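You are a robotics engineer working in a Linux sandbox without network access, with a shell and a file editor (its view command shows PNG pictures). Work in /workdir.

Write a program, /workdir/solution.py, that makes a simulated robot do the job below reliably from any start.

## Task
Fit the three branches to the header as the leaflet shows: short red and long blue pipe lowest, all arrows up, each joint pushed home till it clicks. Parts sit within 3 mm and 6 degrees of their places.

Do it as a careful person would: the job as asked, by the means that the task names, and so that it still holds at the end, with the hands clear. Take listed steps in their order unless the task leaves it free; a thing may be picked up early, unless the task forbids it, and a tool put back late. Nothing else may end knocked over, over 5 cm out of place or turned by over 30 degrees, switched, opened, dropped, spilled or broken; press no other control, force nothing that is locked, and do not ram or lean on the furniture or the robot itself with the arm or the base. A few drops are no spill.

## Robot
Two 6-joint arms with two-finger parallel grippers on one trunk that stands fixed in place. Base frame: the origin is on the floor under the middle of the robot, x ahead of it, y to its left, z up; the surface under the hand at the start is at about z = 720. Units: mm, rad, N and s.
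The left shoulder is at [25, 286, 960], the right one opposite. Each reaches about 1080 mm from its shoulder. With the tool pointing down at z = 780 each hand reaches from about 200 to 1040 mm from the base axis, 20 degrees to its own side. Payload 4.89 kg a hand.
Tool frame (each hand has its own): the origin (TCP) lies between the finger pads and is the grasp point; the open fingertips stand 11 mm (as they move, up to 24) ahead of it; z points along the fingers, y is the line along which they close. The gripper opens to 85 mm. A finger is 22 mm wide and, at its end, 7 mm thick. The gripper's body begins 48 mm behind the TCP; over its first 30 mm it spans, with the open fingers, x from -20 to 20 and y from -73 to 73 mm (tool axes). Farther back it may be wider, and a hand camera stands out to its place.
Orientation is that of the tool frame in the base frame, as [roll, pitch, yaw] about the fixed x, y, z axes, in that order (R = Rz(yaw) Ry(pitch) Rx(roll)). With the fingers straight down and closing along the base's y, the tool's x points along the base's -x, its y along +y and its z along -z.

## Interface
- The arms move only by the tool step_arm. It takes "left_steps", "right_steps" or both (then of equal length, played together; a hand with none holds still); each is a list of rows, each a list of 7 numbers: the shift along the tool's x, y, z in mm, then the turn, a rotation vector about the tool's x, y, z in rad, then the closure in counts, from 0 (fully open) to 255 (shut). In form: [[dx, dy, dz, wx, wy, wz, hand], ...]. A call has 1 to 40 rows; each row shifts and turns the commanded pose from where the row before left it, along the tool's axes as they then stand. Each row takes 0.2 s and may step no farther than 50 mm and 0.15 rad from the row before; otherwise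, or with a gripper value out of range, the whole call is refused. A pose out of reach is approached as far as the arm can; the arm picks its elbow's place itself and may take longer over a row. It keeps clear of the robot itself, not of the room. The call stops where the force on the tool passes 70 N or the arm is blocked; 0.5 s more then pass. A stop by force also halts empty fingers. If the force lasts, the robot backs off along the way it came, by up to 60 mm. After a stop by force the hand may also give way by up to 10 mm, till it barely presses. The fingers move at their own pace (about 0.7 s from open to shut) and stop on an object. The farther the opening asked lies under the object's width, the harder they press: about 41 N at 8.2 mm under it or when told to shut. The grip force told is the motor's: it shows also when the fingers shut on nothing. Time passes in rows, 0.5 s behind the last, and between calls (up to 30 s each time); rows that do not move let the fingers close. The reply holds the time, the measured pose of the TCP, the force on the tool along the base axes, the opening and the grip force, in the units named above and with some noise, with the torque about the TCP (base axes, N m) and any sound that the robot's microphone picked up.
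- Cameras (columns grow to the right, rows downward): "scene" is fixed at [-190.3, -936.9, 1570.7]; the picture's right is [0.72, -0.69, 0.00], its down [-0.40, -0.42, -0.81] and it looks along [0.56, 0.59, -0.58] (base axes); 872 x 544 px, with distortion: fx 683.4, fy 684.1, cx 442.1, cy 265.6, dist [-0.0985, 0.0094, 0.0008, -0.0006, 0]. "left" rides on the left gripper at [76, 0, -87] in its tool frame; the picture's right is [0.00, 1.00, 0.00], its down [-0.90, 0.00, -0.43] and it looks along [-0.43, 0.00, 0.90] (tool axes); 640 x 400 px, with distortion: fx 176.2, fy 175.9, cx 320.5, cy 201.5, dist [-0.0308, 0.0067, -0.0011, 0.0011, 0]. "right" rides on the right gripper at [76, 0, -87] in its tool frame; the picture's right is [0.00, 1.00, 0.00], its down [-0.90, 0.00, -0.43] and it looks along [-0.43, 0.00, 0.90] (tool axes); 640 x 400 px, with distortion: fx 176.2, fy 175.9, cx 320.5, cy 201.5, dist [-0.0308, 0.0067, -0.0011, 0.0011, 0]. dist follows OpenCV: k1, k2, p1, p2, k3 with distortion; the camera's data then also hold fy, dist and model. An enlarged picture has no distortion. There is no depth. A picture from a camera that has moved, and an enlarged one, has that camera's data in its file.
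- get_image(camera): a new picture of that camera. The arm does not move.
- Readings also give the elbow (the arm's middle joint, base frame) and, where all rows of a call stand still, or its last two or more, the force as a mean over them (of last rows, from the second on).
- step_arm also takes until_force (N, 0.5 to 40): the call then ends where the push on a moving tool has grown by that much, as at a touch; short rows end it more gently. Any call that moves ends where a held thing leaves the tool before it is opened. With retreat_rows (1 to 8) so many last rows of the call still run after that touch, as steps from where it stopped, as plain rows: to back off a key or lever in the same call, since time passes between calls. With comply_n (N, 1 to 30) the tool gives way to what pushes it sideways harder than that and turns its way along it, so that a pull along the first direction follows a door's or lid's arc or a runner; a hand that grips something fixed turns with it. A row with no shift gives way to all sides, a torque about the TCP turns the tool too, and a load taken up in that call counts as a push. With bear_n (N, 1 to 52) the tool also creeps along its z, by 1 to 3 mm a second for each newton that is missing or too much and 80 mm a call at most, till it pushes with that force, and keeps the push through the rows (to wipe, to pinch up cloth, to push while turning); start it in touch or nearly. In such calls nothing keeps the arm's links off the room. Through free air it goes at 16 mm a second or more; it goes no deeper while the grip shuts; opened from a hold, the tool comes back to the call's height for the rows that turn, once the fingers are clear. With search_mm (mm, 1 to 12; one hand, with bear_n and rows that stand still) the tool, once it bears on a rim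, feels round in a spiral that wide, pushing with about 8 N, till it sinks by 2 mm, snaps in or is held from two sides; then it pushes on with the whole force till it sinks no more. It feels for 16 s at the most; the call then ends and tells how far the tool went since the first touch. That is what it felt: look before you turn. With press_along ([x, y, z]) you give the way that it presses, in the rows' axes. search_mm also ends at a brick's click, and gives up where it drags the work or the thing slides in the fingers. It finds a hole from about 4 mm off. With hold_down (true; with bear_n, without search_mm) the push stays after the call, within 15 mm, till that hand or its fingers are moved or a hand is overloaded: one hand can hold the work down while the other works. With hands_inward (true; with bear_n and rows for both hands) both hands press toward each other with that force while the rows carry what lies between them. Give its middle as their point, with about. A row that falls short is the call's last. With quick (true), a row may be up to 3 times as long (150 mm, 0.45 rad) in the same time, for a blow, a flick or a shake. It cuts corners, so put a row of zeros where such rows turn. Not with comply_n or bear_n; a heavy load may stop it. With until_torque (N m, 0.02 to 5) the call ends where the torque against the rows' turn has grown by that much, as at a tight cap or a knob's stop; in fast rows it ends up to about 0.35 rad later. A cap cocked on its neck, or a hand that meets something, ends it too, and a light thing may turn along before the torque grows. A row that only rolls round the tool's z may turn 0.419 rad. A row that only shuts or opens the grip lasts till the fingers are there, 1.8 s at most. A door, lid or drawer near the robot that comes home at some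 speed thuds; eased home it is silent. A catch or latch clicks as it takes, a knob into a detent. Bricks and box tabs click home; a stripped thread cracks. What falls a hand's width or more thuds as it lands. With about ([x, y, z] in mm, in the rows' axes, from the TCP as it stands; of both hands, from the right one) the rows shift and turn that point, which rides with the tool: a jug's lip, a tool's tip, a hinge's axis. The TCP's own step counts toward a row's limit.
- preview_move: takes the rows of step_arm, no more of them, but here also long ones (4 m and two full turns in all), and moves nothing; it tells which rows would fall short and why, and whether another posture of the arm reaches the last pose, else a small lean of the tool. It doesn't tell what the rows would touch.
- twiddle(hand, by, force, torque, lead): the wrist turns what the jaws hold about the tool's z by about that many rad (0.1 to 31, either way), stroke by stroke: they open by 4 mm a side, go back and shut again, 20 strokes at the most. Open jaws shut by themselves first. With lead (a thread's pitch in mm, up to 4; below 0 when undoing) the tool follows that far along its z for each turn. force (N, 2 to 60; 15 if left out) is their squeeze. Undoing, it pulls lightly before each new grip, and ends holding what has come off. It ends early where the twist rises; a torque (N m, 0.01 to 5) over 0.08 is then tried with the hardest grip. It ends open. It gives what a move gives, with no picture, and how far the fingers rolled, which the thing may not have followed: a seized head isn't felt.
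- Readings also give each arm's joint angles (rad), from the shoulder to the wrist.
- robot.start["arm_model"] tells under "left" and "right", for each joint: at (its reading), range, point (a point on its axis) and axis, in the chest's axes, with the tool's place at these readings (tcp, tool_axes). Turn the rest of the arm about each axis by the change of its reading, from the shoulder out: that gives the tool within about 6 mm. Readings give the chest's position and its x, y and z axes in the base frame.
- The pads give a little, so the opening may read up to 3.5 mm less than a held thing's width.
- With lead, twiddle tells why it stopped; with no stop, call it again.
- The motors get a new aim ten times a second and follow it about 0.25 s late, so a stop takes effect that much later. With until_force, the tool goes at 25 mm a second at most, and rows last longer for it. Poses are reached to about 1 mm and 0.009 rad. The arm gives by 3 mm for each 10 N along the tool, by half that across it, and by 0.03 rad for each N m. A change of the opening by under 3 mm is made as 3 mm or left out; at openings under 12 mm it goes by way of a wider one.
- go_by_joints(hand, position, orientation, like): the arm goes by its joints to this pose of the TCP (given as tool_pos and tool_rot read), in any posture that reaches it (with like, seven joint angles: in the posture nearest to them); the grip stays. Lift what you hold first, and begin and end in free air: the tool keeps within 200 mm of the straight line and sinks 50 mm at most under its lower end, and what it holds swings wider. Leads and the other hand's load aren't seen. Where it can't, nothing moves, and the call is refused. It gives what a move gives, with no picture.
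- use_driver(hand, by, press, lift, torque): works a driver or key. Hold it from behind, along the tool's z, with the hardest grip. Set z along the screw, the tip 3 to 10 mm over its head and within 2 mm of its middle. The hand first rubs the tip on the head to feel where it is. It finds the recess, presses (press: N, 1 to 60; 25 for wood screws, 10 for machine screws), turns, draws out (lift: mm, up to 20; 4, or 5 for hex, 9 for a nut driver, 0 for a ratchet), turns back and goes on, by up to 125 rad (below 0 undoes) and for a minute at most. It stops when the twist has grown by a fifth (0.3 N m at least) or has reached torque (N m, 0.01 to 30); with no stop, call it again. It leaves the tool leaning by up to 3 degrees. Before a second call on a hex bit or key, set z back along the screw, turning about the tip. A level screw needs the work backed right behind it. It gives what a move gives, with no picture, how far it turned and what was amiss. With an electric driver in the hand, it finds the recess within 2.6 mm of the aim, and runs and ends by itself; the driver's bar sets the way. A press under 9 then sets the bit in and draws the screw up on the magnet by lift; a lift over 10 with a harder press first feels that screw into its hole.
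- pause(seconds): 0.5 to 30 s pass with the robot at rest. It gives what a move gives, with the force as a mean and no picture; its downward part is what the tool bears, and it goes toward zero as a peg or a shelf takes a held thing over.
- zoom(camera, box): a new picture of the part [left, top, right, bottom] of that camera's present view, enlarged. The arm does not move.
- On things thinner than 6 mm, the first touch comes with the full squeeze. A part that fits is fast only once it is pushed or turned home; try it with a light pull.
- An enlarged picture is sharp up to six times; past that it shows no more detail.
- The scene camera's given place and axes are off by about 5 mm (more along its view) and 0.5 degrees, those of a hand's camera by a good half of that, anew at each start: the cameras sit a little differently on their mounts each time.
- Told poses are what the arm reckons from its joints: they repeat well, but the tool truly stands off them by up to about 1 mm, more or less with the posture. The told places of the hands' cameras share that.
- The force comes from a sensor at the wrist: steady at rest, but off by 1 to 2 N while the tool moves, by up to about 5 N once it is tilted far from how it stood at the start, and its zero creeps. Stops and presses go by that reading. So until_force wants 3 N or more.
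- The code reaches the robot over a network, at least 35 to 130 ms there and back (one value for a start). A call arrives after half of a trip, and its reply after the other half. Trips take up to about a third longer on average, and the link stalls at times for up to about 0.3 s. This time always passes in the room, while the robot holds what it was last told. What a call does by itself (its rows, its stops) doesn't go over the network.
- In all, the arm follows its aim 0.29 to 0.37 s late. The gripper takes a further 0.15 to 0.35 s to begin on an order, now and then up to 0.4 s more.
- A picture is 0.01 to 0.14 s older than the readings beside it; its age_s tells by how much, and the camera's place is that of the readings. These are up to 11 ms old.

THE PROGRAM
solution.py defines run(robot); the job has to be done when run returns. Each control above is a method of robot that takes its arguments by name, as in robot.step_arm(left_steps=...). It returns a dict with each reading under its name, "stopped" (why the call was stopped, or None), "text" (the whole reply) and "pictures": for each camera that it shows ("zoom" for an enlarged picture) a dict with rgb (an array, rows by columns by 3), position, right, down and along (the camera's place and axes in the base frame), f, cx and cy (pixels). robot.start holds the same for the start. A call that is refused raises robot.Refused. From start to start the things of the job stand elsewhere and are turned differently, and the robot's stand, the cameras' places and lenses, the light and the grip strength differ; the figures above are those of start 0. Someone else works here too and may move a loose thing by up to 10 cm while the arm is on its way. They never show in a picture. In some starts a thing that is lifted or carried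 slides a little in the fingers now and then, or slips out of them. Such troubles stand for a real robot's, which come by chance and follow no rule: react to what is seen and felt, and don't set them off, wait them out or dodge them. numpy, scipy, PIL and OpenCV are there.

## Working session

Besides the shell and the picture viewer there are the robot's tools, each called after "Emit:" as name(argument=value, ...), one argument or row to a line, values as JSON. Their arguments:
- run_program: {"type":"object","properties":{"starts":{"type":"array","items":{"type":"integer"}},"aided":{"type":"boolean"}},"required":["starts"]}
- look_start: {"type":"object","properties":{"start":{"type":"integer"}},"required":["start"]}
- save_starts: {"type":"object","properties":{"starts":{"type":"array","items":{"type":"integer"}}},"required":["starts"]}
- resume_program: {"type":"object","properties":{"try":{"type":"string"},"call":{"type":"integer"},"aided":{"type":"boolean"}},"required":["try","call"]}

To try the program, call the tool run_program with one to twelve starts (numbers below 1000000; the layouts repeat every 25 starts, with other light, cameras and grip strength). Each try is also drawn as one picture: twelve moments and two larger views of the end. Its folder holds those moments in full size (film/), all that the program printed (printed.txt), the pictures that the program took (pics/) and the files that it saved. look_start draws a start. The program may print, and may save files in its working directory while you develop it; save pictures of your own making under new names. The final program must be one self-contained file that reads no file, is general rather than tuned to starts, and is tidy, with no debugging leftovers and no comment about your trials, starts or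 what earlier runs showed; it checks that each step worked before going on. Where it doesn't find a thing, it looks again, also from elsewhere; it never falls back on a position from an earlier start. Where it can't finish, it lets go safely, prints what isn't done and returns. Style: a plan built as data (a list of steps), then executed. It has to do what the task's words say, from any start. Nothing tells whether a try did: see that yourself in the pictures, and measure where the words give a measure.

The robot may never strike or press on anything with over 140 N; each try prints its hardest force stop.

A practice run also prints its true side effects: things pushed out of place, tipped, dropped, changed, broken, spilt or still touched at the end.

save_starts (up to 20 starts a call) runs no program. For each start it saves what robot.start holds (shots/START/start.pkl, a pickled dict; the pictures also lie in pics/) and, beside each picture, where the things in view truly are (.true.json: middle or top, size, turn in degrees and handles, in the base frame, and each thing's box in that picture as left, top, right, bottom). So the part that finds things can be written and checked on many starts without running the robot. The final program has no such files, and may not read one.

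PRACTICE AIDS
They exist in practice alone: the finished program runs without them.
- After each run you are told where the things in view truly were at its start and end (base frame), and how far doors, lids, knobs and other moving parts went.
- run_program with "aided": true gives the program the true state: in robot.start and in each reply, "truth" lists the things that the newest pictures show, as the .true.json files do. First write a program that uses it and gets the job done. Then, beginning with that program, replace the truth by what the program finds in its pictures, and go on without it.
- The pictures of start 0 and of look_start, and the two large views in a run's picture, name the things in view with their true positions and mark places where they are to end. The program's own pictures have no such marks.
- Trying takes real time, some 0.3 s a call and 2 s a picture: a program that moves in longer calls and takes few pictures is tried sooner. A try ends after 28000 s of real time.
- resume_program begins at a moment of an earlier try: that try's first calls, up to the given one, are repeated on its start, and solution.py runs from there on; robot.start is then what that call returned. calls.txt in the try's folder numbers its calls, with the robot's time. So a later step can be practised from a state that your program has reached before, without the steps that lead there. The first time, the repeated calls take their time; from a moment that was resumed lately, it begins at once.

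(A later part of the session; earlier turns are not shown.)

```bash
cd /workdir && cat src/d_vision.py src/e_find.py
```

```text
# ---------------------------------------------------------------- pictures

def chroma(rgb):
    """log(red / green) and log(blue / green)."""
    logs = np.log(rgb + 6.0)
    return logs[..., ::2] - logs[..., 1:2]


def colour_cast(rgb):
    """How far the camera shifts the known colours of the mat and the board."""
    pixels = chroma(cv2.GaussianBlur(rgb, (0, 0), 2)[::3, ::3]).reshape(-1, 2)
    known = np.array([COLOURS["mat"][:2], COLOURS["wood"][:2]])
    cast = np.zeros(2)
    for radius in (0.11, 0.08, 0.06, 0.04, 0.04):
        offsets = [pixels - colour for colour in known]
        near = [o[np.linalg.norm(o - cast, axis=1) < radius] for o in offsets]
        cast = np.mean([np.median(n, 0) for n in near if len(n) > 30] or [cast], 0)
    return cast


def colour_shares(rgb):
    """For each pixel, how well it matches each of COLOURS; the shares sum to 1."""
    table = np.array(list(COLOURS.values()), np.float32)
    apart = ((chroma(rgb)[..., None, :] - table[:, :2]) ** 2).sum(-1) / table[:, 2] ** 2
    likeness = (1 + apart / 8) ** -5 / table[:, 2]
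    return likeness / likeness.sum(-1, keepdims=True)


def sample(image, uv):
    spots = uv.reshape(-1, uv.shape[-2], 2).astype(np.float32)
    values = cv2.remap(image, spots, None, cv2.INTER_LINEAR, borderMode=cv2.BORDER_REPLICATE)
    return values.reshape(uv.shape[:-1] + image.shape[2:])


class View:
    """An undistorted picture from a hand's camera."""

    def __init__(self, picture, arm):
        self.arm, self.tool = arm, arm.pose
        self.hand = [solid.placed(self.tool) for solid in hand_solids(arm.width)[:10]]
        self.told = Pose(picture["position"], axes(picture["along"], picture["right"]))
        self.f, self.middle = picture["f"], np.array([picture["cx"], picture["cy"]])
        self.size = np.array(picture["rgb"].shape[1::-1])
        rgb = picture["rgb"].astype(np.float32)
        if arm.cast is None:
            arm.cast = colour_cast(rgb)
        gains = np.exp(-np.insert(arm.cast, 1, 0)).astype(np.float32)
        self.rgb = cv2.GaussianBlur(rgb * gains, (0, 0), 0.7)
        self.shares = colour_shares(cv2.GaussianBlur(self.rgb, (0, 0), 0.8)).astype(np.float32)
        self.vivid = np.ascontiguousarray(self.shares[..., [colour_index(c) for c in VIVID]])

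    @property
    def camera(self):
        return self.told @ self.arm.mount

    def project(self, points):
        local = self.camera.local(points)
        return local[..., :2] / np.maximum(local[..., 2:], 1.0) * self.f + self.middle

    def holds(self, uv, border=2):
        return ((uv > border) & (uv < self.size - 1 - border)).all(-1)

    def free_of(self, solids):
        """A mask of the pixels in which neither the hand nor one of the solids shows."""
        mask = np.ones(self.size[::-1], np.float32)
        for solid in self.hand + solids:
            half = np.insert(solid.half, 0, solid.half[0])[-3:] + 2
            corners = solid.pose(np.array(list(product((-1, 1), repeat=3))) * half)
            if self.camera.local(corners)[:, 2].max() > 0:
                pixels = np.clip(self.project(corners), -30000, 30000).astype(np.int32)
                cv2.fillConvexPoly(mask, cv2.convexHull(pixels), 0)
        return mask


class Traces:
    """The strength of edges in pictures, along short lines across a shape's expected outline.

    place(view, change) gives the shape's pose for a vector of small changes; slope holds how far each
    line's crossing moves with each of them.
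    """

    def __init__(self, shape, views, place, change, spread, blockers):
        lines = [self.lay(shape, view, place, change, blockers) for view in views]
        self.slope = np.vstack([line[3] for line in lines])
        self.count = len(self.slope)
        self.owner = np.concatenate([np.full(len(line[0]), k) for k, line in enumerate(lines)])
        if self.count:
            self.scatter = float(np.percentile(np.linalg.norm(self.slope * spread, axis=1), 80))
            self.reach = int(np.clip(3 * self.scatter, 8, 90))
            self.strength = np.vstack([self.read(view, *line[:3]) for view, line in zip(views, lines)
                                       if len(line[0])])

    @staticmethod
    def lay(shape, view, place, change, blockers):
        pose = place(view, change)
        points, tangents, colours = shape.outline(pose.local(view.camera.p))
        uv = view.project(pose(points))
        along = view.project(pose(points + tangents)) - uv
        keep = view.holds(uv, 5) & ~hidden(pose(points), view.camera.p, blockers + view.hand, 0.7)
        keep &= np.linalg.norm(along, axis=1) > 0.25 * view.f / np.linalg.norm(pose(points) - view.camera.p, axis=1)
        points, uv, across = points[keep], uv[keep], unit(along[keep])[:, ::-1] * (1, -1)
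        slope = [((view.project(place(view, change + step)(points)) - uv) * across).sum(1) / 1e-4
                 for step in 1e-4 * np.eye(len(change))]
        return uv, across, colours[keep], np.array(slope).T

    def read(self, view, uv, across, colours):
        spots = uv[:, None] + np.arange(-self.reach, self.reach + 1)[:, None] * across[:, None]
        along = across[:, None, ::-1] * (1, -1)
        rgb = np.mean([sample(view.rgb, spots + k * along) for k in (-3, -1.5, 0, 1.5, 3)], 0)
        rise = np.gradient(rgb, axis=1)
        rise -= ndimage.median_filter(rise, (1, 13, 1), mode="nearest")
        rise = np.linalg.norm(rise, axis=2) / (ndimage.uniform_filter1d(rgb.mean(2), 15, axis=1) + 40)
        strength = rise ** 2 / (rise ** 2 + max(0.03, 4 * np.median(rise)) ** 2)
        strength *= 0.75 + 0.25 * rise / np.maximum(ndimage.maximum_filter1d(rise, 9, axis=1), 1e-6)
        strength *= (rise / np.maximum(ndimage.maximum_filter1d(rise, 5, axis=1), 1e-6)) ** 2
        own = sample(view.vivid, spots)[np.arange(len(uv)), :, colours]
        swing = ndimage.maximum_filter1d(own, 7, axis=1) - ndimage.minimum_filter1d(own, 7, axis=1)
        return strength * np.where(colours[:, None] < 0, 1, 0.45 + 0.75 * swing) * view.holds(spots)

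    def at(self, table, changes):
        spot = np.clip(changes @ self.slope.T + self.reach, 0, 2 * self.reach - 1e-3)
        low, rows = spot.astype(int), np.arange(self.count)
        return table[rows, low] + (spot - low) * (table[rows, low + 1] - table[rows, low])

    def pull(self, changes, blur, stiffness, rest):
        """Draws each guess toward the edges near it; gives the guesses and how well they then lie."""
        offsets = np.arange(-self.reach, self.reach + 1)
        mass, moment = (ndimage.gaussian_filter1d(t, blur, axis=1, mode="constant") * blur
                        for t in (self.strength, self.strength * offsets))
        aim, weight = moment / (mass + 1e-9), mass / (mass + 0.25) / blur ** 2
        pairs = (self.slope[:, :, None] * self.slope[:, None]).reshape(self.count, -1)
        for _ in range(4):
            weights = self.at(weight, changes)
            normal = (weights @ pairs).reshape(len(changes), len(rest), -1) + np.diag(stiffness)
            drive = (weights * self.at(aim, changes)) @ self.slope + stiffness * rest
            changes = np.linalg.solve(normal, drive[..., None])[..., 0]
        return changes, self.at(self.near(blur), changes).mean(1)

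    def near(self, blur):
        """The strongest edge close to each place on the lines, less with its distance."""
        steps = np.arange(-int(2.5 * blur), int(2.5 * blur) + 1)
        return ndimage.grey_dilation(self.strength, structure=-0.3 * (steps[None] / blur) ** 2)


def align(shape, views, place, spread, blockers=(), guesses=160):
    """Lays the shape on its edges in the pictures.

    spread tells how far each of the changes may be from zero. Gives the change and, for each picture,
    a score from 0 to about 1 for how much of the outline was found.
    """
    spread = np.array(spread, float)
    change, scores = np.zeros(len(spread)), np.zeros(len(views))
    random = np.random.default_rng(1)
    for share in (1.0, 0.25, 0.0):
        traces = Traces(shape, views, place, change, spread * share, list(blockers))
        if traces.count < 12:
            return change, np.zeros(len(views))
        changes = random.normal(size=(int(guesses * share) + 1, len(spread))) * spread * share
        changes[0] = 0
        for blur in np.geomspace(np.clip(traces.scatter / 3, 1.5, 10), 1.2, 4 if share else 2):
            changes, fit = traces.pull(changes, blur, 1 / spread ** 2, -change)
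            fit -= 0.002 * (((changes + change) / spread) ** 2).sum(1)
            changes = changes[np.argsort(-fit)[:len(changes) // 2 + 1]]
        change = change + changes[0]
        found = traces.at(traces.near(1.5), changes[:1])[0]
        scores = np.array([found[traces.owner == k].sum() / max(12, (traces.owner == k).sum())
                           for k in range(len(views))])
    return change, scores


def fit_pose(shape, pose, views, spread, blockers=(), guesses=160):
    """The shape's pose in the pictures, from a guess; spread is in the shape's own axes."""
    change, scores = align(shape, views, lambda view, c: pose.nudged(c), spread, blockers, guesses)
    return pose.nudged(change), scores


def calibrate(kit, views, arms):
    """Finds the kit and the true seat of both cameras from pictures of the header; gives the kit's pose."""
    def kit_at(change):
        return kit.nudged(np.r_[change[:3], 0, 0, change[3]])

    def place(view, change):
        seat = change[4 + 6 * arms.index(view.arm):][:6]
        return view.camera @ view.camera.nudged(seat).inv() @ kit_at(change)

    for scale in (1.0, 0.2):
        spread = np.array([3, 3, 1.5, 0.01] + ([3.0] * 3 + [0.006] * 3) * len(arms)) * scale
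        change, scores = align(HEADER, views, place, spread, guesses=60)
        kit = kit_at(change)
        for k, arm in enumerate(arms):
            arm.mount = arm.mount.nudged(change[4 + 6 * k:][:6])
    return kit, scores


# ---------------------------------------------------------------- finding things

AXIS_HEIGHT = 13.0
FLIP = Pose(R=np.diag([1.0, -1.0, -1.0]))


def patch(xs, ys, spacing):
    """A grid of points in a level rectangle."""
    x, y = (np.linspace(a, b, int(abs(b - a) / spacing) + 1) for a, b in (xs, ys))
    return np.stack(np.meshgrid(x, y, [0.0], indexing="ij"), -1)[:, :, 0]


class Chart:
    """The colours on the table as seen from above, merged from pictures."""

    def __init__(self, frame, xs, ys, step, views, height, blockers=()):
        self.frame, self.step = frame, step
        self.cells = patch(xs, (ys[0], ys[0] + (ys[1] - ys[0]) // step * step), step)
        self.cells[..., 0] = xs[0] + step * np.arange(len(self.cells))[:, None]
        self.cells[..., 2] = height(self.cells)
        points = frame(self.cells)
        total, weights = 0, 0
        for view in views:
            rays = view.camera.p - points
            reach = np.linalg.norm(rays, axis=-1)
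            uv = view.project(points)
            weight = (rays[..., 2] / reach) ** 8 * (view.f / reach) ** 4 * view.holds(uv)
            weight = (weight * sample(view.free_of(list(blockers)), uv)).astype(np.float32)
            total, weights = total + weight[..., None] * sample(view.shares, uv), weights + weight
        self.seen = weights > 1e-6
        self.shares = total / (weights[..., None] + 1e-9)

    def layer(self, *colours):
        return self.shares[..., [colour_index(c) for c in colours]].sum(-1)

    def matches(self, stencil, angles, count, apart):
        """The best places for a stencil of (points, colours, weight); gives (score, pose) pairs."""
        reach = int(max(np.linalg.norm(points, axis=-1).max() for points, _, _ in stencil) / self.step) + 1
        layers = {colours: self.layer(*colours) for _, colours, _ in stencil}
        scores = []
        for angle in angles:
            kernels = {colours: np.zeros((2 * reach + 1,) * 2, np.float32) for colours in layers}
            for points, colours, weight in stencil:
                spots = np.round(points.reshape(-1, 3) @ turn(angle * UP).T / self.step).astype(int) + reach
                np.add.at(kernels[colours], (spots[:, 0], spots[:, 1]), weight / len(spots))
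            scores.append(sum(cv2.filter2D(layers[c], -1, kernels[c], borderType=cv2.BORDER_CONSTANT)
                              for c in layers))
        best, which = np.max(scores, 0), np.argmax(scores, 0)
        found = []
        for _ in range(count):
            cell = np.unravel_index(best.argmax(), best.shape)
            found.append((float(best[cell]), self.frame @ Pose(self.cells[cell], turn(angles[which[cell]] * UP))))
            best[np.linalg.norm((self.cells - self.cells[cell])[..., :2], axis=-1) < apart] = -1
        return found


def find_kit(views):
    """The kit's rough pose, or None."""
    table = Pose(TABLE_Z * UP)
    chart = Chart(table, (200, 1100), (-800, 800), 4, views, lambda cells: BOARD_TOP)
    cells = patch((-150, 170), (-400, 400), 4).reshape(-1, 3) + 5 * UP
    board, stand = BOARD.distance(cells * (1, 1, 0) - 4 * UP), STAND.distance(cells + 7 * UP)
    wood = ("wood", "dark wood")
    stencil = [(cells[(board < 0) & (stand > 10)], wood, 0.7), (cells[stand < -4], ("slate", "grey"), 0.3),
               (cells[(board > 0) & (board < 25)], wood, -0.5)]
    score, pose = chart.matches(stencil, np.radians(np.arange(-30, 31)), 1, 0)[0]
    return pose.shifted(-BOARD_TOP * UP) if score > 0.6 else None


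def find_leaflets(kit, views):
    """The cards that stand behind the board, as solids."""
    chart = Chart(kit, (60, 400), (-900, 1100), 4, views, lambda cells: 3.0)
    half = LEAFLET_WIDTH / 2
    stencil = [(patch((2, 14), (-half, half), 4), ("grey",), 1.0),
               (patch((-14, -2), (-half, half), 4), ("mat",), 0.6)]
    stencil += [(patch((2, 14), (side * half, side * (half + 40)), 4), ("mat",), 0.2) for side in (1, -1)]
    found = chart.matches(stencil, np.radians(np.arange(-10, 10.5)), 2, LEAFLET_WIDTH)
    return [leaflet_solid(pose.shifted(-3 * UP)) for score, pose in found if score > 1.25]


class Clutter:
    """Whatever stands on the table and is not known, taken as blocks of one height; also the free spots."""
    HEIGHT = 75.0

    def __init__(self, chart):
        self.chart = chart
        heights = ground(chart.cells)
        low, high = (f(heights, 9) for f in (ndimage.minimum_filter, ndimage.maximum_filter))
        plain = chart.layer("mat") * (low == 0) + chart.layer("wood", "dark wood") * (high > 0) > 0.5
        strange = ndimage.binary_opening(chart.seen & ~plain & (high <= BOARD_TOP), np.ones((6, 6)))
        self.gaps = ndimage.distance_transform_edt(~strange) * chart.step
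        flat = chart.seen & ~strange & (low == high) & (high <= BOARD_TOP)
        roomy = ndimage.distance_transform_edt(np.pad(flat, 1))[1:-1, 1:-1] * chart.step > 44
        roomy &= self.gaps > 70
        self.spots = chart.frame(np.dstack([chart.cells[..., :2], heights])[::8, ::8][roomy[::8, ::8]])

    def distance(self, points):
        local = self.chart.frame.local(points)
        index = (local[..., :2] - self.chart.cells[0, 0, :2]) / self.chart.step
        cell = np.clip(index, 0, np.subtract(self.gaps.shape, 1))
        gap = self.gaps[cell[..., 0].astype(int), cell[..., 1].astype(int)]
        gap = gap + np.linalg.norm(index - cell, axis=-1) * self.chart.step
        return np.hypot(gap, np.maximum(local[..., 2] - self.HEIGHT, 0))


def part_stencil(part):
    """The part as it looks from above when it lies along x."""
    stencil, start = [], -part.length / 2
    colours = {section[3] for section in part.sections}
    for colour in colours:
        points = [patch((z, z), (-0.6 * part.radius_at(z), 0.6 * part.radius_at(z)), 2).reshape(-1, 3)
                  for z in np.arange(start + 1, -start, 2) if part.section_at(z)[3] == colour]
        stencil.append((np.vstack(points), (colour,), 1 / len(colours)))
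    for end in (1, -1):
        colour, radius = part.section_at(end * -start)[3], part.radius_at(end * -start)
        stencil.append((patch((end * (3 - start), end * (9 - start)), (-radius / 2, radius / 2), 2), (colour,), -0.25))
        for side in (1, -1):
            flank = patch((0, end * -start), (side * (radius + 3), side * (radius + 7)), 2)
            stencil.append((flank, (colour,), -0.15))
    return stencil


def resting(part, pose, kit):
    """The pose of the part lying at this place, as it would rest on the table and the kit."""
    along = np.linspace(-0.5, 0.5, 15) * part.length
    way = unit(pose.x * (1, 1, 0))
    heights = ground(kit.local(pose.p + along[:, None] * way)) + [part.radius_at(z) for z in along]
    slopes = np.linspace(-0.45, 0.45, 37)
    middles = (heights - slopes[:, None] * along).max(1) + 0.5 * np.abs(slopes)
    middle = np.r_[pose.p[:2], kit.p[2] + middles.min()]
    return Pose(middle, axes(way + slopes[middles.argmin()] * UP, UP))


def guesses_for(part, chart, kit):
    """Poses in which the part may lie or stand."""
    found = chart.matches(part_stencil(part), np.radians(np.arange(0, 360, 10)), 5, 18)
    guesses = [resting(part, pose, kit) for score, pose in found if score > max(0.2, found[0][0] - 0.4)]
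    cells = patch((-24, 24), (-24, 24), 2).reshape(-1, 3)
    off = np.linalg.norm(cells, axis=1) - part.radius
    colours = tuple(sorted({colour for *_, colour in part.sections if colour in VIVID})) + ("grey",)
    stencil = [(cells[off < 0], colours, 1.0), (cells[(off > 4) & (off < 10)], colours, -1.0)]
    guesses += [pose.shifted((part.length / 2 - AXIS_HEIGHT) * UP)
                for score, pose in chart.matches(stencil, [0.0], 2, 18) if score > 0.55]
    if part.radius < 10:
        guesses += [kit @ Pose(hole + UP * part.length / 2) for hole in RACK_HOLES]
    return guesses


def likeness(coat, pose, views, blockers):
    """How well the pictures show the colours of the coat's points, from 0 to 1."""
    points, normals, colours = coat
    sums, counts = np.zeros((2, len(COLOURS)))
    for view in views:
        uv = view.project(pose(points))
        keep = ((unit(pose.local(view.camera.p) - points) * normals).sum(1) > 0.45) & view.holds(uv)
        keep[keep] = ~hidden(pose(points[keep]), view.camera.p, blockers + view.hand, 0.0)
        if keep.any():
            np.add.at(sums, colours[keep], sample(view.shares, uv[keep])[np.arange(keep.sum()), colours[keep]])
            np.add.at(counts, colours[keep], 1)
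    return float(np.mean(sums[counts > 3] / counts[counts > 3])) if (counts > 3).any() else 0.4


def arrow_match(part, pose, views):
    """How well the printed arrows match pointing up the part's z, and down it, from 0 to 1."""
    z, arc = np.meshgrid(np.arange(-10, 10.1, 0.5), np.arange(-6, 6.1, 0.5), indexing="ij")
    head, shaft, tip = (4.7, 1.7, 8.7) if part.hexagon else (min(5.5, 0.6 * part.radius), 2.0, 8.0)
    arrow = (np.abs(arc) < np.where(z > 0, head * (1 - z / tip), shaft * (z > -tip))).astype(np.float32)
    arrow = cv2.GaussianBlur(arrow, (0, 0), 1) * (1 if part.arrow == "white" else -1)
    arrow -= arrow.mean(0)
    best = np.zeros(2)
    for view, angle in product(views, part.arrow_angles):
        normal = level(angle)
        if normal @ unit(pose.local(view.camera.p)) < 0.3:
            continue
        if part.hexagon:
            points = HEX_FLAT * normal + arc[..., None] * np.cross(UP, normal)
        else:
            around = angle + arc / part.radius
            points = part.radius * np.stack([np.cos(around), np.sin(around), 0 * z], -1)
        uv = view.project(pose(points + z[..., None] * UP))
        if view.holds(uv).all():
            shade = np.log(sample(view.rgb, uv)[..., 1] + 20)
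            shade -= shade.mean(0)
            scale = np.linalg.norm(arrow) * np.sqrt((shade ** 2).sum() + shade.size * 0.02 ** 2)
            best = np.maximum(best, [(shade * arrow).sum() / scale, (shade * arrow[::-1]).sum() / scale])
    return best


@dataclass
class Sighting:
    """A part's pose, how well the pictures bear it out, and how clearly they tell its top from its foot."""
    part: Part
    pose: Pose
    score: float
    sureness: float

    def solids(self):
        return self.part.placed(self.pose)

    def clashes(self, other):
        return self.part is other.part or distances(self.solids(), other.pose(other.part.points), 1.0).min() < -6


def examine(part, guess, views, blockers, slack=1.0):
    """Fits the part to the pictures near the guess, whichever way round it lies."""
    def spun(pose, count):
        return [pose @ Pose(R=turn(2 * np.pi * k / count * UP)) for k in range(count)]

    def looks(pose):
        return likeness(part.coat, pose, views, blockers)

    starts = spun(guess, 12)[:12 if part.handle else 2 if part.hexagon else 1]
    if not part.arrow:
        starts.append(guess @ FLIP)
    spread = np.array([2.5, 2.5, 2.5, 0.07, 0.07, 0.15 if part.hexagon else 1e-4]) * slack
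    found = []
    for start in sorted(starts, key=looks)[-3:]:
        pose, edges = fit_pose(part, start, views, spread, blockers, 80)
        pose = max(spun(pose, 6), key=looks) if part.handle else pose
        score = (edges.max() + edges.mean()) / 2 * min(1.0, 0.2 + looks(pose))
        score *= 1 - 0.4 * likeness(part.beyond, pose, views, blockers) if abs(pose.z[2]) < 0.7 else 1
        found.append(Sighting(part, pose, score, 0.0))
    best, *others = sorted(found, key=lambda sighting: -sighting.score)
    if part.arrow:
        poses = spun(best.pose, 6)[:3] if part.hexagon and not part.handle else [best.pose]
        matches = np.array([arrow_match(part, pose, views) for pose in poses])
        best.pose, (up, down) = poses[matches.max(1).argmax()], matches[matches.max(1).argmax()]
        best.pose = best.pose if up > down else best.pose @ FLIP
        best.score *= min(1.0, 0.7 + 0.4 * max(up, down))
        best.sureness = abs(up - down)
    else:
        best.sureness = best.score - max([0.0] + [o.score for o in others if o.pose.z @ best.pose.z < 0])
    return best


def best_set(options, chosen=(), record=(0.0, ())):
    """From lists of sightings, at most one of each list so that none clash and the scores sum highest."""
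    total = sum(sighting.score for sighting in chosen)
    if total + sum(max((s.score for s in row), default=0) for row in options) <= record[0]:
        return record
    if not options:
        return total, chosen
    for sighting in options[0]:
        rest = [[s for s in row if not sighting.clashes(s)] for row in options[1:]]
        record = best_set(rest, chosen + (sighting,), record)
    return best_set(options[1:], chosen, record)


def find_parts(parts, chart, views, kit, blockers, mistaken):
    """The sightings of those of the parts that show in the pictures, leaving out those known to be mistaken."""
    options = []
    for part in parts:
        row = []
        for guess in guesses_for(part, chart, kit):
            near = [view for view in views if view.holds(view.project(guess.p), 20)]
            if near:
                near.sort(key=lambda view: np.linalg.norm(view.camera.p - guess.p) / view.f)
                row.append(examine(part, guess, near[:3], blockers))
        row.sort(key=lambda sighting: -sighting.score)
        options.append([s for k, s in enumerate(row) if s.score > 0.27 and not any(
            o.part is part and np.linalg.norm(o.pose.p - s.pose.p) < 8 for o in row[:k] + mistaken)][:4])
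    return best_set(options)[1]
```

```bash
cd /workdir && cat src/f_grip.py src/g_bench.py
```

```text
# ---------------------------------------------------------------- choosing a grip

STAND_OFF = 60.0
FITTING_SLANTS = (48, 55, 62, 69, 75)
MOVING_SLANTS = (45, 60, 75, 90, 105, 120, 135)


@dataclass
class Room:
    """What a hand has to keep clear of. It may come close to the floors' tops."""
    floors: list
    things: list

    @property
    def solids(self):
        return self.floors + self.things

    def near(self, point, radius):
        return Room(*([s for s in solids if s.distance(point) < radius] for solids in (self.floors, self.things)))

    def margin(self, points):
        """How far the points could be off before they touch something, up to 4.5 mm."""
        if distances(self.floors, points, 5.0).min() < 0.6:
            return 0.0
        return min(distances(self.things, points, 4.5).min(), distances(self.floors, points + 4 * UP, 4.5).min())


@dataclass(frozen=True)
class Grip:
    """A way to hold a part across its axis.

    along: where on the axis. around: the side that the hand comes from. slant: the angle between the
    hand and the part's top end. reach: how far the fingertips pass the axis. mirrored: camera toward the top.
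    """
    part: Part
    along: float
    around: float
    slant: float
    reach: float
    mirrored: bool

    @cached_property
    def width(self):
        return 2 * self.part.radius_at(self.along)

    @cached_property
    def tool(self):
        """The tool's pose in the part's frame."""
        z = -(np.cos(self.slant) * UP + np.sin(self.slant) * level(self.around))
        p = self.along * UP - (fingertip(self.width) - self.reach) * z
        return Pose(p, axes(z, UP if self.mirrored else -UP))

    def contact(self):
        return pad_contact(replace(self, mirrored=False, around=self.around * self.part.hexagon))


class EndGrip(Grip):
    """A way to hold a part by its two ends; along is then a shift to the side."""

    @cached_property
    def width(self):
        return self.part.length

    @cached_property
    def tool(self):
        z, side = -level(self.around), level(self.around + np.pi / 2)
        p = self.along * side - (fingertip(self.width) - self.reach) * z
        return Pose(p, axes(z, side if self.mirrored else -side))

    def contact(self):
        return 16.0


@lru_cache(maxsize=None)
def pad_contact(grip):
    """The length along which both pads bear on the part; 0 where something else meets them first."""
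    points = grip.tool.local(grip.part.fine_points)
    gap = np.abs(points[:, 1]) - grip.width / 2
    outside = np.maximum(np.abs(points[:, 0]) - 11, points[:, 2] - fingertip(grip.width))
    if (gap[outside < 1.0] > 0.45).any():
        return 0.0
    heights = grip.part.fine_points[(outside < 0) & (gap > -0.45), 2]
    return float(np.ptp(heights)) if len(heights) else 0.0


def grips_for(part, pose, fitting):
    """(cost, grip) for the grips from above on a part in this pose, the handiest first."""
    found, half = [], part.length / 2 - 3
    places = np.linspace(-half, half, int(half / 2.2) + 1)
    manners = list(product((6, 4, 2), (False, True)))
    slants = np.radians(FITTING_SLANTS if fitting else MOVING_SLANTS)
    for around, slant in product(np.radians(np.arange(0, 360, 7.5)), slants):
        tool = pose @ Grip(part, 0, around, slant, 0, False).tool
        roll, steepness = abs(np.arcsin(tool.y[2])), np.arccos(-tool.z[2])
        if roll > 0.7 or steepness > 1.15:
            continue
        cost = 2.5 * roll + (2 * abs(slant - np.radians(62)) if fitting else 0.6 * steepness)
        found += [(cost + 0.008 * abs(along) + 0.12 * (6 - reach)
                   + fitting * (0.8 * mirrored + 0.08 * max(0, 8 - half - along)),
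                   Grip(part, along, around, slant, reach, mirrored))
                  for along, (reach, mirrored) in product(places, manners)]
        if np.isclose(slant, np.pi / 2) and part.length < 77 and abs(pose.z[2]) < 0.5:
            found += [(cost + 0.4 + 0.08 * abs(shift) + 0.2 * (6 - reach),
                       EndGrip(part, shift, around, slant, reach + 1, mirrored))
                      for shift, (reach, mirrored) in product((0, 3, -3, 6, -6), manners)]
    return sorted(found, key=lambda pair: pair[0])


@dataclass
class Pick:
    """Which arm takes a part how, with what opening, and the pose in which it leaves it."""
    cost: float
    arm: Arm
    grip: Grip
    opening: float
    goal: Pose


def finger_room(grip, tool, room):
    """(cost, opening) of the best opening for reaching round the part; None where the fingers don't fit."""
    if room.margin(tool(finger_points(round(grip.width)))) < 0.9:
        return None
    options = []
    for play, cost in ((16, 0.0), (10, 0.15), (6, 0.5), (4, 1.2)):
        opening = min(85, round(grip.width + play))
        points = finger_points(opening)
        if distances(grip.part.solids, grip.tool(points), 3.0).min() > 1.2:
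            margin = room.margin(tool(points))
            if margin > 0.9:
                options.append((cost + 4 / margin - 4 / 4.5, opening))
            if margin > 4:
                break
    return min(options, default=None)


def arm_cost(arm, tool, opening, room):
    """How awkward it is for the arm to come to this pose from its stand-off; None where it can't."""
    poses = tool, tool.shifted(-STAND_OFF * tool.z), tool.shifted(STAND_OFF * UP)
    if any(arm.joints(pose) is None or abs(arm.twist(pose)) > MAX_TWIST - 0.06 for pose in poses):
        return None
    solids = room.solids + arm.other.parked
    gap = min(arm.clearance(pose, opening, solids, fingers=k == 1) for k, pose in enumerate(poses))
    if gap < 4:
        return None
    span = np.linalg.norm(arm.joints(tool)[1] - arm.shoulder)
    strain = max(0, span - 700) / 120 + max(0, 330 - span) / 80 + max(0, -arm.side * tool.p[1] - 50) / 400
    return 5 / gap + strain + 3 * max(0, abs(tool.z @ arm.wrist(tool.p, tool.z)[1]) - 0.7)


def best_pick(sighting, fitting, arms, room, destination, limit, shunned=()):
    """The best way, cheaper than the limit, to take the part to its destination; or None.

    destination(arm, grip) gives (cost, the part's pose there), or None.
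    """
    best, close = None, room.near(sighting.pose.p, 110)
    for cost, grip in grips_for(sighting.part, sighting.pose, fitting):
        if cost > limit - 0.25:
            break
        contact = grip.contact()
        tool = sighting.pose @ grip.tool
        fingers = contact > 11 and finger_room(grip, tool, close)
        if not fingers:
            continue
        cost += fingers[0] + 0.07 * max(0, 22 - contact)
        for arm in arms:
            own = cost + sum(0.5 * (tried.arm is arm) + 1.0 * (tried.grip == grip) for tried in shunned)
            leaving = own < limit - 0.25 and destination(arm, grip)
            coming = leaving and own + leaving[0] < limit and arm_cost(arm, tool, fingers[1], room)
            if coming and own + coming + leaving[0] < limit:
                limit = own + coming + leaving[0]
                best = Pick(limit, arm, grip, fingers[1], leaving[1])
    return best


def seating(part, seat, room):
    """The destination of a part that is to be fitted: its seat, turned as the hand needs or the leaflet shows."""
    costs = {}

    def cost_at(arm, tool, opening):
        if room.near(tool.p, 70).margin(tool(finger_points(opening))) < 2.5:
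            return None
        cost = arm_cost(arm, tool, opening, room)
        return cost and cost + 0.25 * angle_between(-tool.z * (1, 1, 0), level(np.pi - 0.6 * arm.side))

    def destination(arm, grip):
        if part.hexagon:
            spins = [np.pi] if part.handle else sorted([0, np.pi], key=lambda s: np.cos(s + grip.around))
        else:
            spins = np.pi - arm.side * np.radians([35, 0, 65, -30, 90]) - grip.around
        for spin in spins:
            goal = seat @ Pose(R=turn(spin * UP))
            tool = goal @ grip.tool
            key = arm, *np.round(tool.p / 3), *np.round(tool.R.ravel(), 2)
            if key not in costs:
                costs[key] = cost_at(arm, tool, round(grip.width + 8))
            if costs[key]:
                return costs[key], goal
        return None

    return destination


def laying(part, spots, room):
    """The destination of a part that is to be laid on one of the free spots, handy for a new grip."""
    lean = np.arctan2(part.radius_at(-part.length) - part.radius_at(part.length), part.length - JOINT_DEPTH)
    faces = np.radians((90, -90, 30, -30) if part.handle else range(30, 360, 60))

    def destination(arm, grip):
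        top = max(faces, key=lambda face: np.cos(face - grip.around)) if part.hexagon else grip.around
        nearest = sorted(spots, key=lambda spot: np.linalg.norm(spot - (470, 200 * arm.side, TABLE_Z)))
        for drop in (0, 3, 6, 10):
            for spot, heading in product(nearest[:40:8], np.radians([90, 45, -90, -45]) * arm.side):
                R = axes(np.cos(lean) * level(heading) - np.sin(lean) * UP, UP) @ turn(-top * UP)
                pose = Pose(spot + UP * (drop - (part.points @ R.T)[:, 2].min()), R)
                tool = pose @ grip.tool
                if tool(finger_points(round(grip.width + 6)))[:, 2].min() < spot[2] + 0.6:
                    break
                cost = arm_cost(arm, tool, grip.width + 6, room)
                if cost:
                    return cost + 0.1 * drop, pose
        return None

    return destination


def drag_for(sighting, arms, room):
    """(arm, tool pose, opening, shift) for pulling a hemmed-in part, under two fingertips, to where it is free."""
    part, pose = sighting.part, sighting.pose
    radius, top = part.radius_at(0), unit(UP - pose.z * pose.z[2])
    opening, around = round(0.7 * radius), np.arctan2(top @ pose.y, top @ pose.x)
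    touch = pose.p + top * (0.94 * radius + fingertip(opening))
    room = room.near(pose.p, 240)
    solids = room.things + [Solid(s.pose.shifted(-4 * UP), s.half) for s in room.floors]
    points = pose(part.points)
    least = min(1.0, distances(solids, points).min() - 0.3)
    grips = [Grip(part, share * part.length, around, np.pi / 2, 4, False) for share in (0, 0.35, -0.35)]
    for length, heading in product(range(15, 120, 12), np.radians(np.arange(0, 360, 15))):
        shift = length * level(heading)
        path = np.linspace(0, 1, length // 4 + 1)[:, None] * shift
        if distances(solids, points + path[:, None]).min() < least:
            continue
        if distances(room.floors, pose.p + path - radius * UP).max() > 2.5:
            continue
        if max(room.margin((pose.shifted(shift) @ g.tool)(finger_points(round(g.width + 8)))) for g in grips) < 4:
            continue
        for arm, way in product(arms, (1, -1)):
            tool = Pose(touch, axes(-top, way * pose.z))
            if all(arm_cost(arm, tool.shifted(step), opening, room) for step in (path[0], path[len(path) // 2], shift)):
                return arm, tool, opening, shift
    return None

# ---------------------------------------------------------------- moving about and looking

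# Looks at the header for the cameras' seats: tool's lean and its heading, wrist twist, distance.
CALIBRATION_LOOKS = ((0.0, 0.0, 0.5, 210), (0.0, 0.0, 2.0, 290), (0.0, 0.0, -1.1, 290),
                     (0.65, 0.0, 0.4, 230), (0.78, -1.2, -0.7, 260), (0.78, -0.7, 2.6, 260))
# Places of the camera over each half of the kit: for the usual survey, and for one from elsewhere.
SURVEYS = (((-165, 140), (-165, 400), (90, 400), (90, 140)),
           ((-290, 60), (-260, 330), (-120, 540), (150, 520), (190, 290), (0, 260), (120, 30), (-60, 60)))


def bearing(azimuth, elevation):
    return np.cos(elevation) * level(azimuth) + np.sin(elevation) * UP


def corners(middle, half):
    return np.add(middle, np.array(list(product((-1, 1), repeat=3))) * half)


class Bench:
    """What is known about the table, and the moves and looks that go by it."""

    def __init__(self, robot):
        self.arms = left, right = [Arm(robot, "left"), Arm(robot, "right")]
        left.other, right.other = right, left
        self.kit = None
        self.floors = [TABLE.placed(Pose((TABLE_Z + LEAFLET_HEIGHT) * UP))]
        self.fixtures, self.clutter = [], []
        self.loose, self.fitted = {}, {}
        self.mistaken = []
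        self.stale = False

    def room(self, *without):
        parts = [s for s in (*self.loose.values(), *self.fitted.values()) if s.part not in without]
        return Room(self.floors, self.fixtures + self.clutter + [solid for s in parts for solid in s.solids()])

    def blockers(self, part):
        """The solids that may hide the part."""
        return self.floors[3:] + [s for s in self.room(part).things if isinstance(s, Solid)]

    def route(self, arm, goal, load):
        """Poses that lead to the goal clear of everything; None if there are none."""
        start = arm.pose
        solids = self.room().solids + arm.other.solids(arm.other.pose)
        ends = [(end.p, arm.clearance(end, arm.width, solids, load)) for end in (start, goal)]

        def clear(pose):
            need = min(16.0, *(gap - 1 + 0.1 * np.linalg.norm(pose.p - p) for p, gap in ends if np.isfinite(gap)))
            return arm.clearance(pose, arm.width, solids, load) >= need

        def lifted(pose, height, back):
            return Pose((max(min(pose.p[0], 400), pose.p[0] - back), pose.p[1], max(pose.p[2], height)), pose.R)

        if not np.isfinite(ends[1][1]):
            return None
        top = max(start.p[2], goal.p[2])
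        ways = [[]]
        for height, back in product((top, top + 50, top + 110, 1100, 1170), (0, 130)):
            way = [lifted(start, height, 0), lifted(start, height, back), lifted(goal, height, back), lifted(goal, height, 0)]
            upright = arm.posed((way[1].p + way[2].p) / 2, -UP, (arm.twist(start) + arm.twist(goal)) / 2)
            ways += [way, way[:2] + [upright] + way[2:]]
        for way in ways:
            stops = [start] + way + [goal]
            poses = [pose for a, b in zip(stops, stops[1:]) for pose in arm.between(a, b, 32.0) + [b]]
            if all(clear(pose) for pose in poses[::-1]):
                return poses
        return None

    def travel(self, arm, goal, load=None):
        """Moves the tool through free air; load holds the points of what it carries, in the tool's frame."""
        poses = self.route(arm, goal, load)
        if poses is None and arm.other.closure < 255:
            self.park(arm.other, stubborn=False)
            poses = self.route(arm, goal, load)
        if poses is None:
            raise Trouble(f"no free way for the {arm.name} hand")
        if not arm.follow(poses) or np.linalg.norm(arm.pose.p - goal.p) > 8:
            raise Trouble(f"the {arm.name} hand stopped on its way: {arm.reading['stopped']}")

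    def park(self, arm, stubborn=True):
        if np.linalg.norm(arm.pose.p - arm.rest.p) > 10:
            poses = self.route(arm, arm.rest, None)
            if (poses is None or not arm.follow(poses)) and stubborn:
                raise Trouble(f"the {arm.name} hand did not get out of the way")

    def viewpoint(self, arm, points, bearings, distance, blockers=()):
        """A pose from which the camera sees the points along one of the bearings; None if there is none."""
        middle = np.mean(points, 0)
        solids = self.room().solids + arm.other.solids(arm.other.pose)
        twists = sorted(np.arange(-2.8, 2.9, 0.4), key=lambda twist: abs(twist - 0.7 * arm.twist(arm.pose)))
        for way in bearings:
            eye = middle + distance * way
            if distances(blockers, np.linspace(middle + 25 * way, eye, 30), 20.0).min() < 14:
                continue
            leans = (0.0, 0.6, 1.0) if way[2] > 0.8 else (0.6, 1.0, 0.3)
            for lean, twist in product(leans, twists):
                pose = arm.with_camera_at(eye, (lean - 1) * UP - lean * way, twist)
                if arm.sees(pose, points) and arm.clearance(pose, arm.width, solids) > 24:
                    return pose
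        return None

    def view(self, arm, points, bearings, distance, blockers=()):
        """A list with one picture of the points, or with none where the hand finds no place for it."""
        pose = self.viewpoint(arm, points, bearings, distance, blockers)
        if pose is None or self.route(arm, pose, None) is None:
            return []
        self.travel(arm, pose)
        return [arm.look(points)]

    def find_header(self):
        """Finds the kit, the leaflets and the true seats of the cameras."""
        for x, y in ((600, 260), (480, 200), (680, 340)):
            views = []
            for arm in sorted(self.arms, key=lambda a: a.side * a.pose.p[1]):
                self.travel(arm, arm.posed((x, y * arm.side, 1110), -UP, 0.2 * arm.side))
                views.append(arm.look())
            kit = find_kit(views)
            if kit is not None and self.study_header(kit, views):
                return
        raise Trouble("the header is not in sight")

    def study_header(self, kit, overviews):
        self.furnish(kit, overviews)
        self.floors.append(box((-400, 400), (-700, 700), (0, 105)).placed(kit))
        outline, views = kit(corners((-10, 0, 55), (25, 110, 30))), []
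        for arm in self.arms:
            self.park(arm.other)
            for lean, heading, twist, distance in CALIBRATION_LOOKS:
                z = -bearing(np.pi + heading * arm.side, np.pi / 2 - lean)
                sight = arm.posed(kit.p, z, twist * arm.side).R @ unit((-0.25 * (lean > 0), 0, 1))
                pose = arm.with_camera_at(kit((0, 0, 65)) - distance * sight, z, twist * arm.side)
                if arm.clearance(pose, arm.width, self.room().solids + arm.other.parked) > 15:
                    self.travel(arm, pose)
                    views.append(arm.look(outline))
        kit, scores = calibrate(kit, views, self.arms)
        note("calibration", kit.p, scores, *[np.r_[a.mount.p, Rotation.from_matrix(a.mount.R).as_rotvec()] for a in self.arms])
        if np.median(scores) < 0.45:
            for arm in self.arms:
                arm.mount = Pose()
            return False
        self.furnish(kit, overviews)
        return True

    def furnish(self, kit, overviews):
        self.kit = kit
        self.floors = [solid.placed(kit) for solid in (TABLE, BOARD, STAND, RACK)]
        self.fixtures = find_leaflets(kit, overviews) + HEADER.placed(kit) + [peg.placed(kit) for peg in PEGS]

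    def survey(self, eyes):
        """Looks over the table from these places and finds the parts that are not fitted yet."""
        views = []
        for arm in sorted(self.arms, key=lambda a: a.side * a.pose.p[1]):
            if self.route(arm, arm.rest, None) is None or abs(arm.other.pose.p[1]) < 400:
                self.park(arm.other)
            for x, y in eyes:
                spot = self.kit((x, y * arm.side, 20))
                pose = Pose(spot + 385 * UP - np.diag([-1, 1, -1]) @ CAMERA_AT, np.diag([-1, 1, -1]))
                if self.route(arm, pose, None) is not None:
                    self.travel(arm, pose)
                    views.append(arm.look(corners(spot + (20, 0, 0), (150, 150, 0))))
        self.loose = {name: s for name, s in self.loose.items() if s.pose.p[2] > self.kit.p[2] + RIM}
        self.clutter, self.stale = [], False
        known = self.blockers(None)[1:] + [LABEL.placed(self.kit)]

        def chart(blockers):
            return Chart(self.kit, (-400, 340), (-660, 660), 2, views, lambda c: ground(c) + AXIS_HEIGHT, blockers)

        wanted = [part for name, part in PARTS.items() if name not in self.fitted and name not in self.loose]
        for sighting in find_parts(wanted, chart(known), views, self.kit, known + self.floors[3:], self.mistaken):
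            self.loose[sighting.part.name] = sighting
            note("  found", sighting.part.name, self.kit.local(sighting.pose.p), sighting.pose.z, sighting.score, sighting.sureness)
        self.clutter = [Clutter(chart(known + [s for sighting in self.loose.values() for s in sighting.solids()]))]

    def inspect(self, sighting):
        """Looks at a loose part from close by; gives a new sighting and the pictures, or None if it isn't there."""
        part, pose = sighting.part, sighting.pose
        arm = max(self.arms, key=lambda a: a.side * (pose.p[1] - self.kit.p[1] / 2))
        self.park(arm.other)
        arm.open_to(max(60, arm.width))
        points = pose(corners((0, 0, 0), (part.radius + 6, part.radius + 6, part.length / 2 + 8)))
        if abs(pose.z[2]) < 0.7:
            across = np.arctan2(pose.z[1], pose.z[0]) + np.pi / 2
            looks = [[bearing(across + side + swing, height) for height in heights for swing in (0, 0.6, -0.6)]
                     for heights in ((1.2, 1.35, 1.5), (0.85, 1.0)) for side in (0, np.pi)]
        else:
            looks = [[bearing(np.pi + side + swing, height) for height in (0.7, 0.9, 1.1) for swing in (0, 0.4, -0.4)]
                     for side in (0.75, -0.75, 1.9, -1.9)]
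        views, blockers = [], self.blockers(part)
        for bearings in looks:
            views += self.view(arm, points, bearings, 205, blockers) or self.view(arm, points, bearings, 290, blockers)
            if len(views) >= 2:
                sighting = examine(part, pose, views, blockers)
                note("  inspect", part.name, self.kit.local(sighting.pose.p), sighting.pose.z, sighting.score, sighting.sureness)
                if sighting.score > 0.45 and sighting.sureness > 0.15:
                    return sighting, views
                if sighting.score < 0.25:
                    break
        return None

    def locate(self, part):
        """Brings the part's pose up to date, looking further and further for it; gives the close pictures."""
        for eyes in (None, SURVEYS[0], SURVEYS[1], SURVEYS[0] + SURVEYS[1])[self.stale:]:
            if eyes:
                self.survey(eyes)
            if part.name in self.loose:
                found = self.inspect(self.loose[part.name])
                if found:
                    self.loose[part.name], views = found
                    self.refresh_neighbours(part, views)
                    self.mistaken = []
                    return views
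                self.mistaken += [self.loose.pop(part.name)] * bool(eyes)
        self.mistaken = []
        raise Trouble(f"the {part.name} is not in sight")

    def refresh_neighbours(self, part, views):
        """Corrects the poses of the parts next to this one, as far as the pictures show them."""
        own = self.loose[part.name]
        for other in self.loose.values():
            if other is not own and distances(other.solids(), own.pose(part.points)).min() < 30:
                pose, scores = fit_pose(other.part, other.pose, views, (2, 2, 2, 0.04, 0.04, 1e-4), self.blockers(other.part))
                if scores.min() > 0.45:
                    other.pose = pose
```

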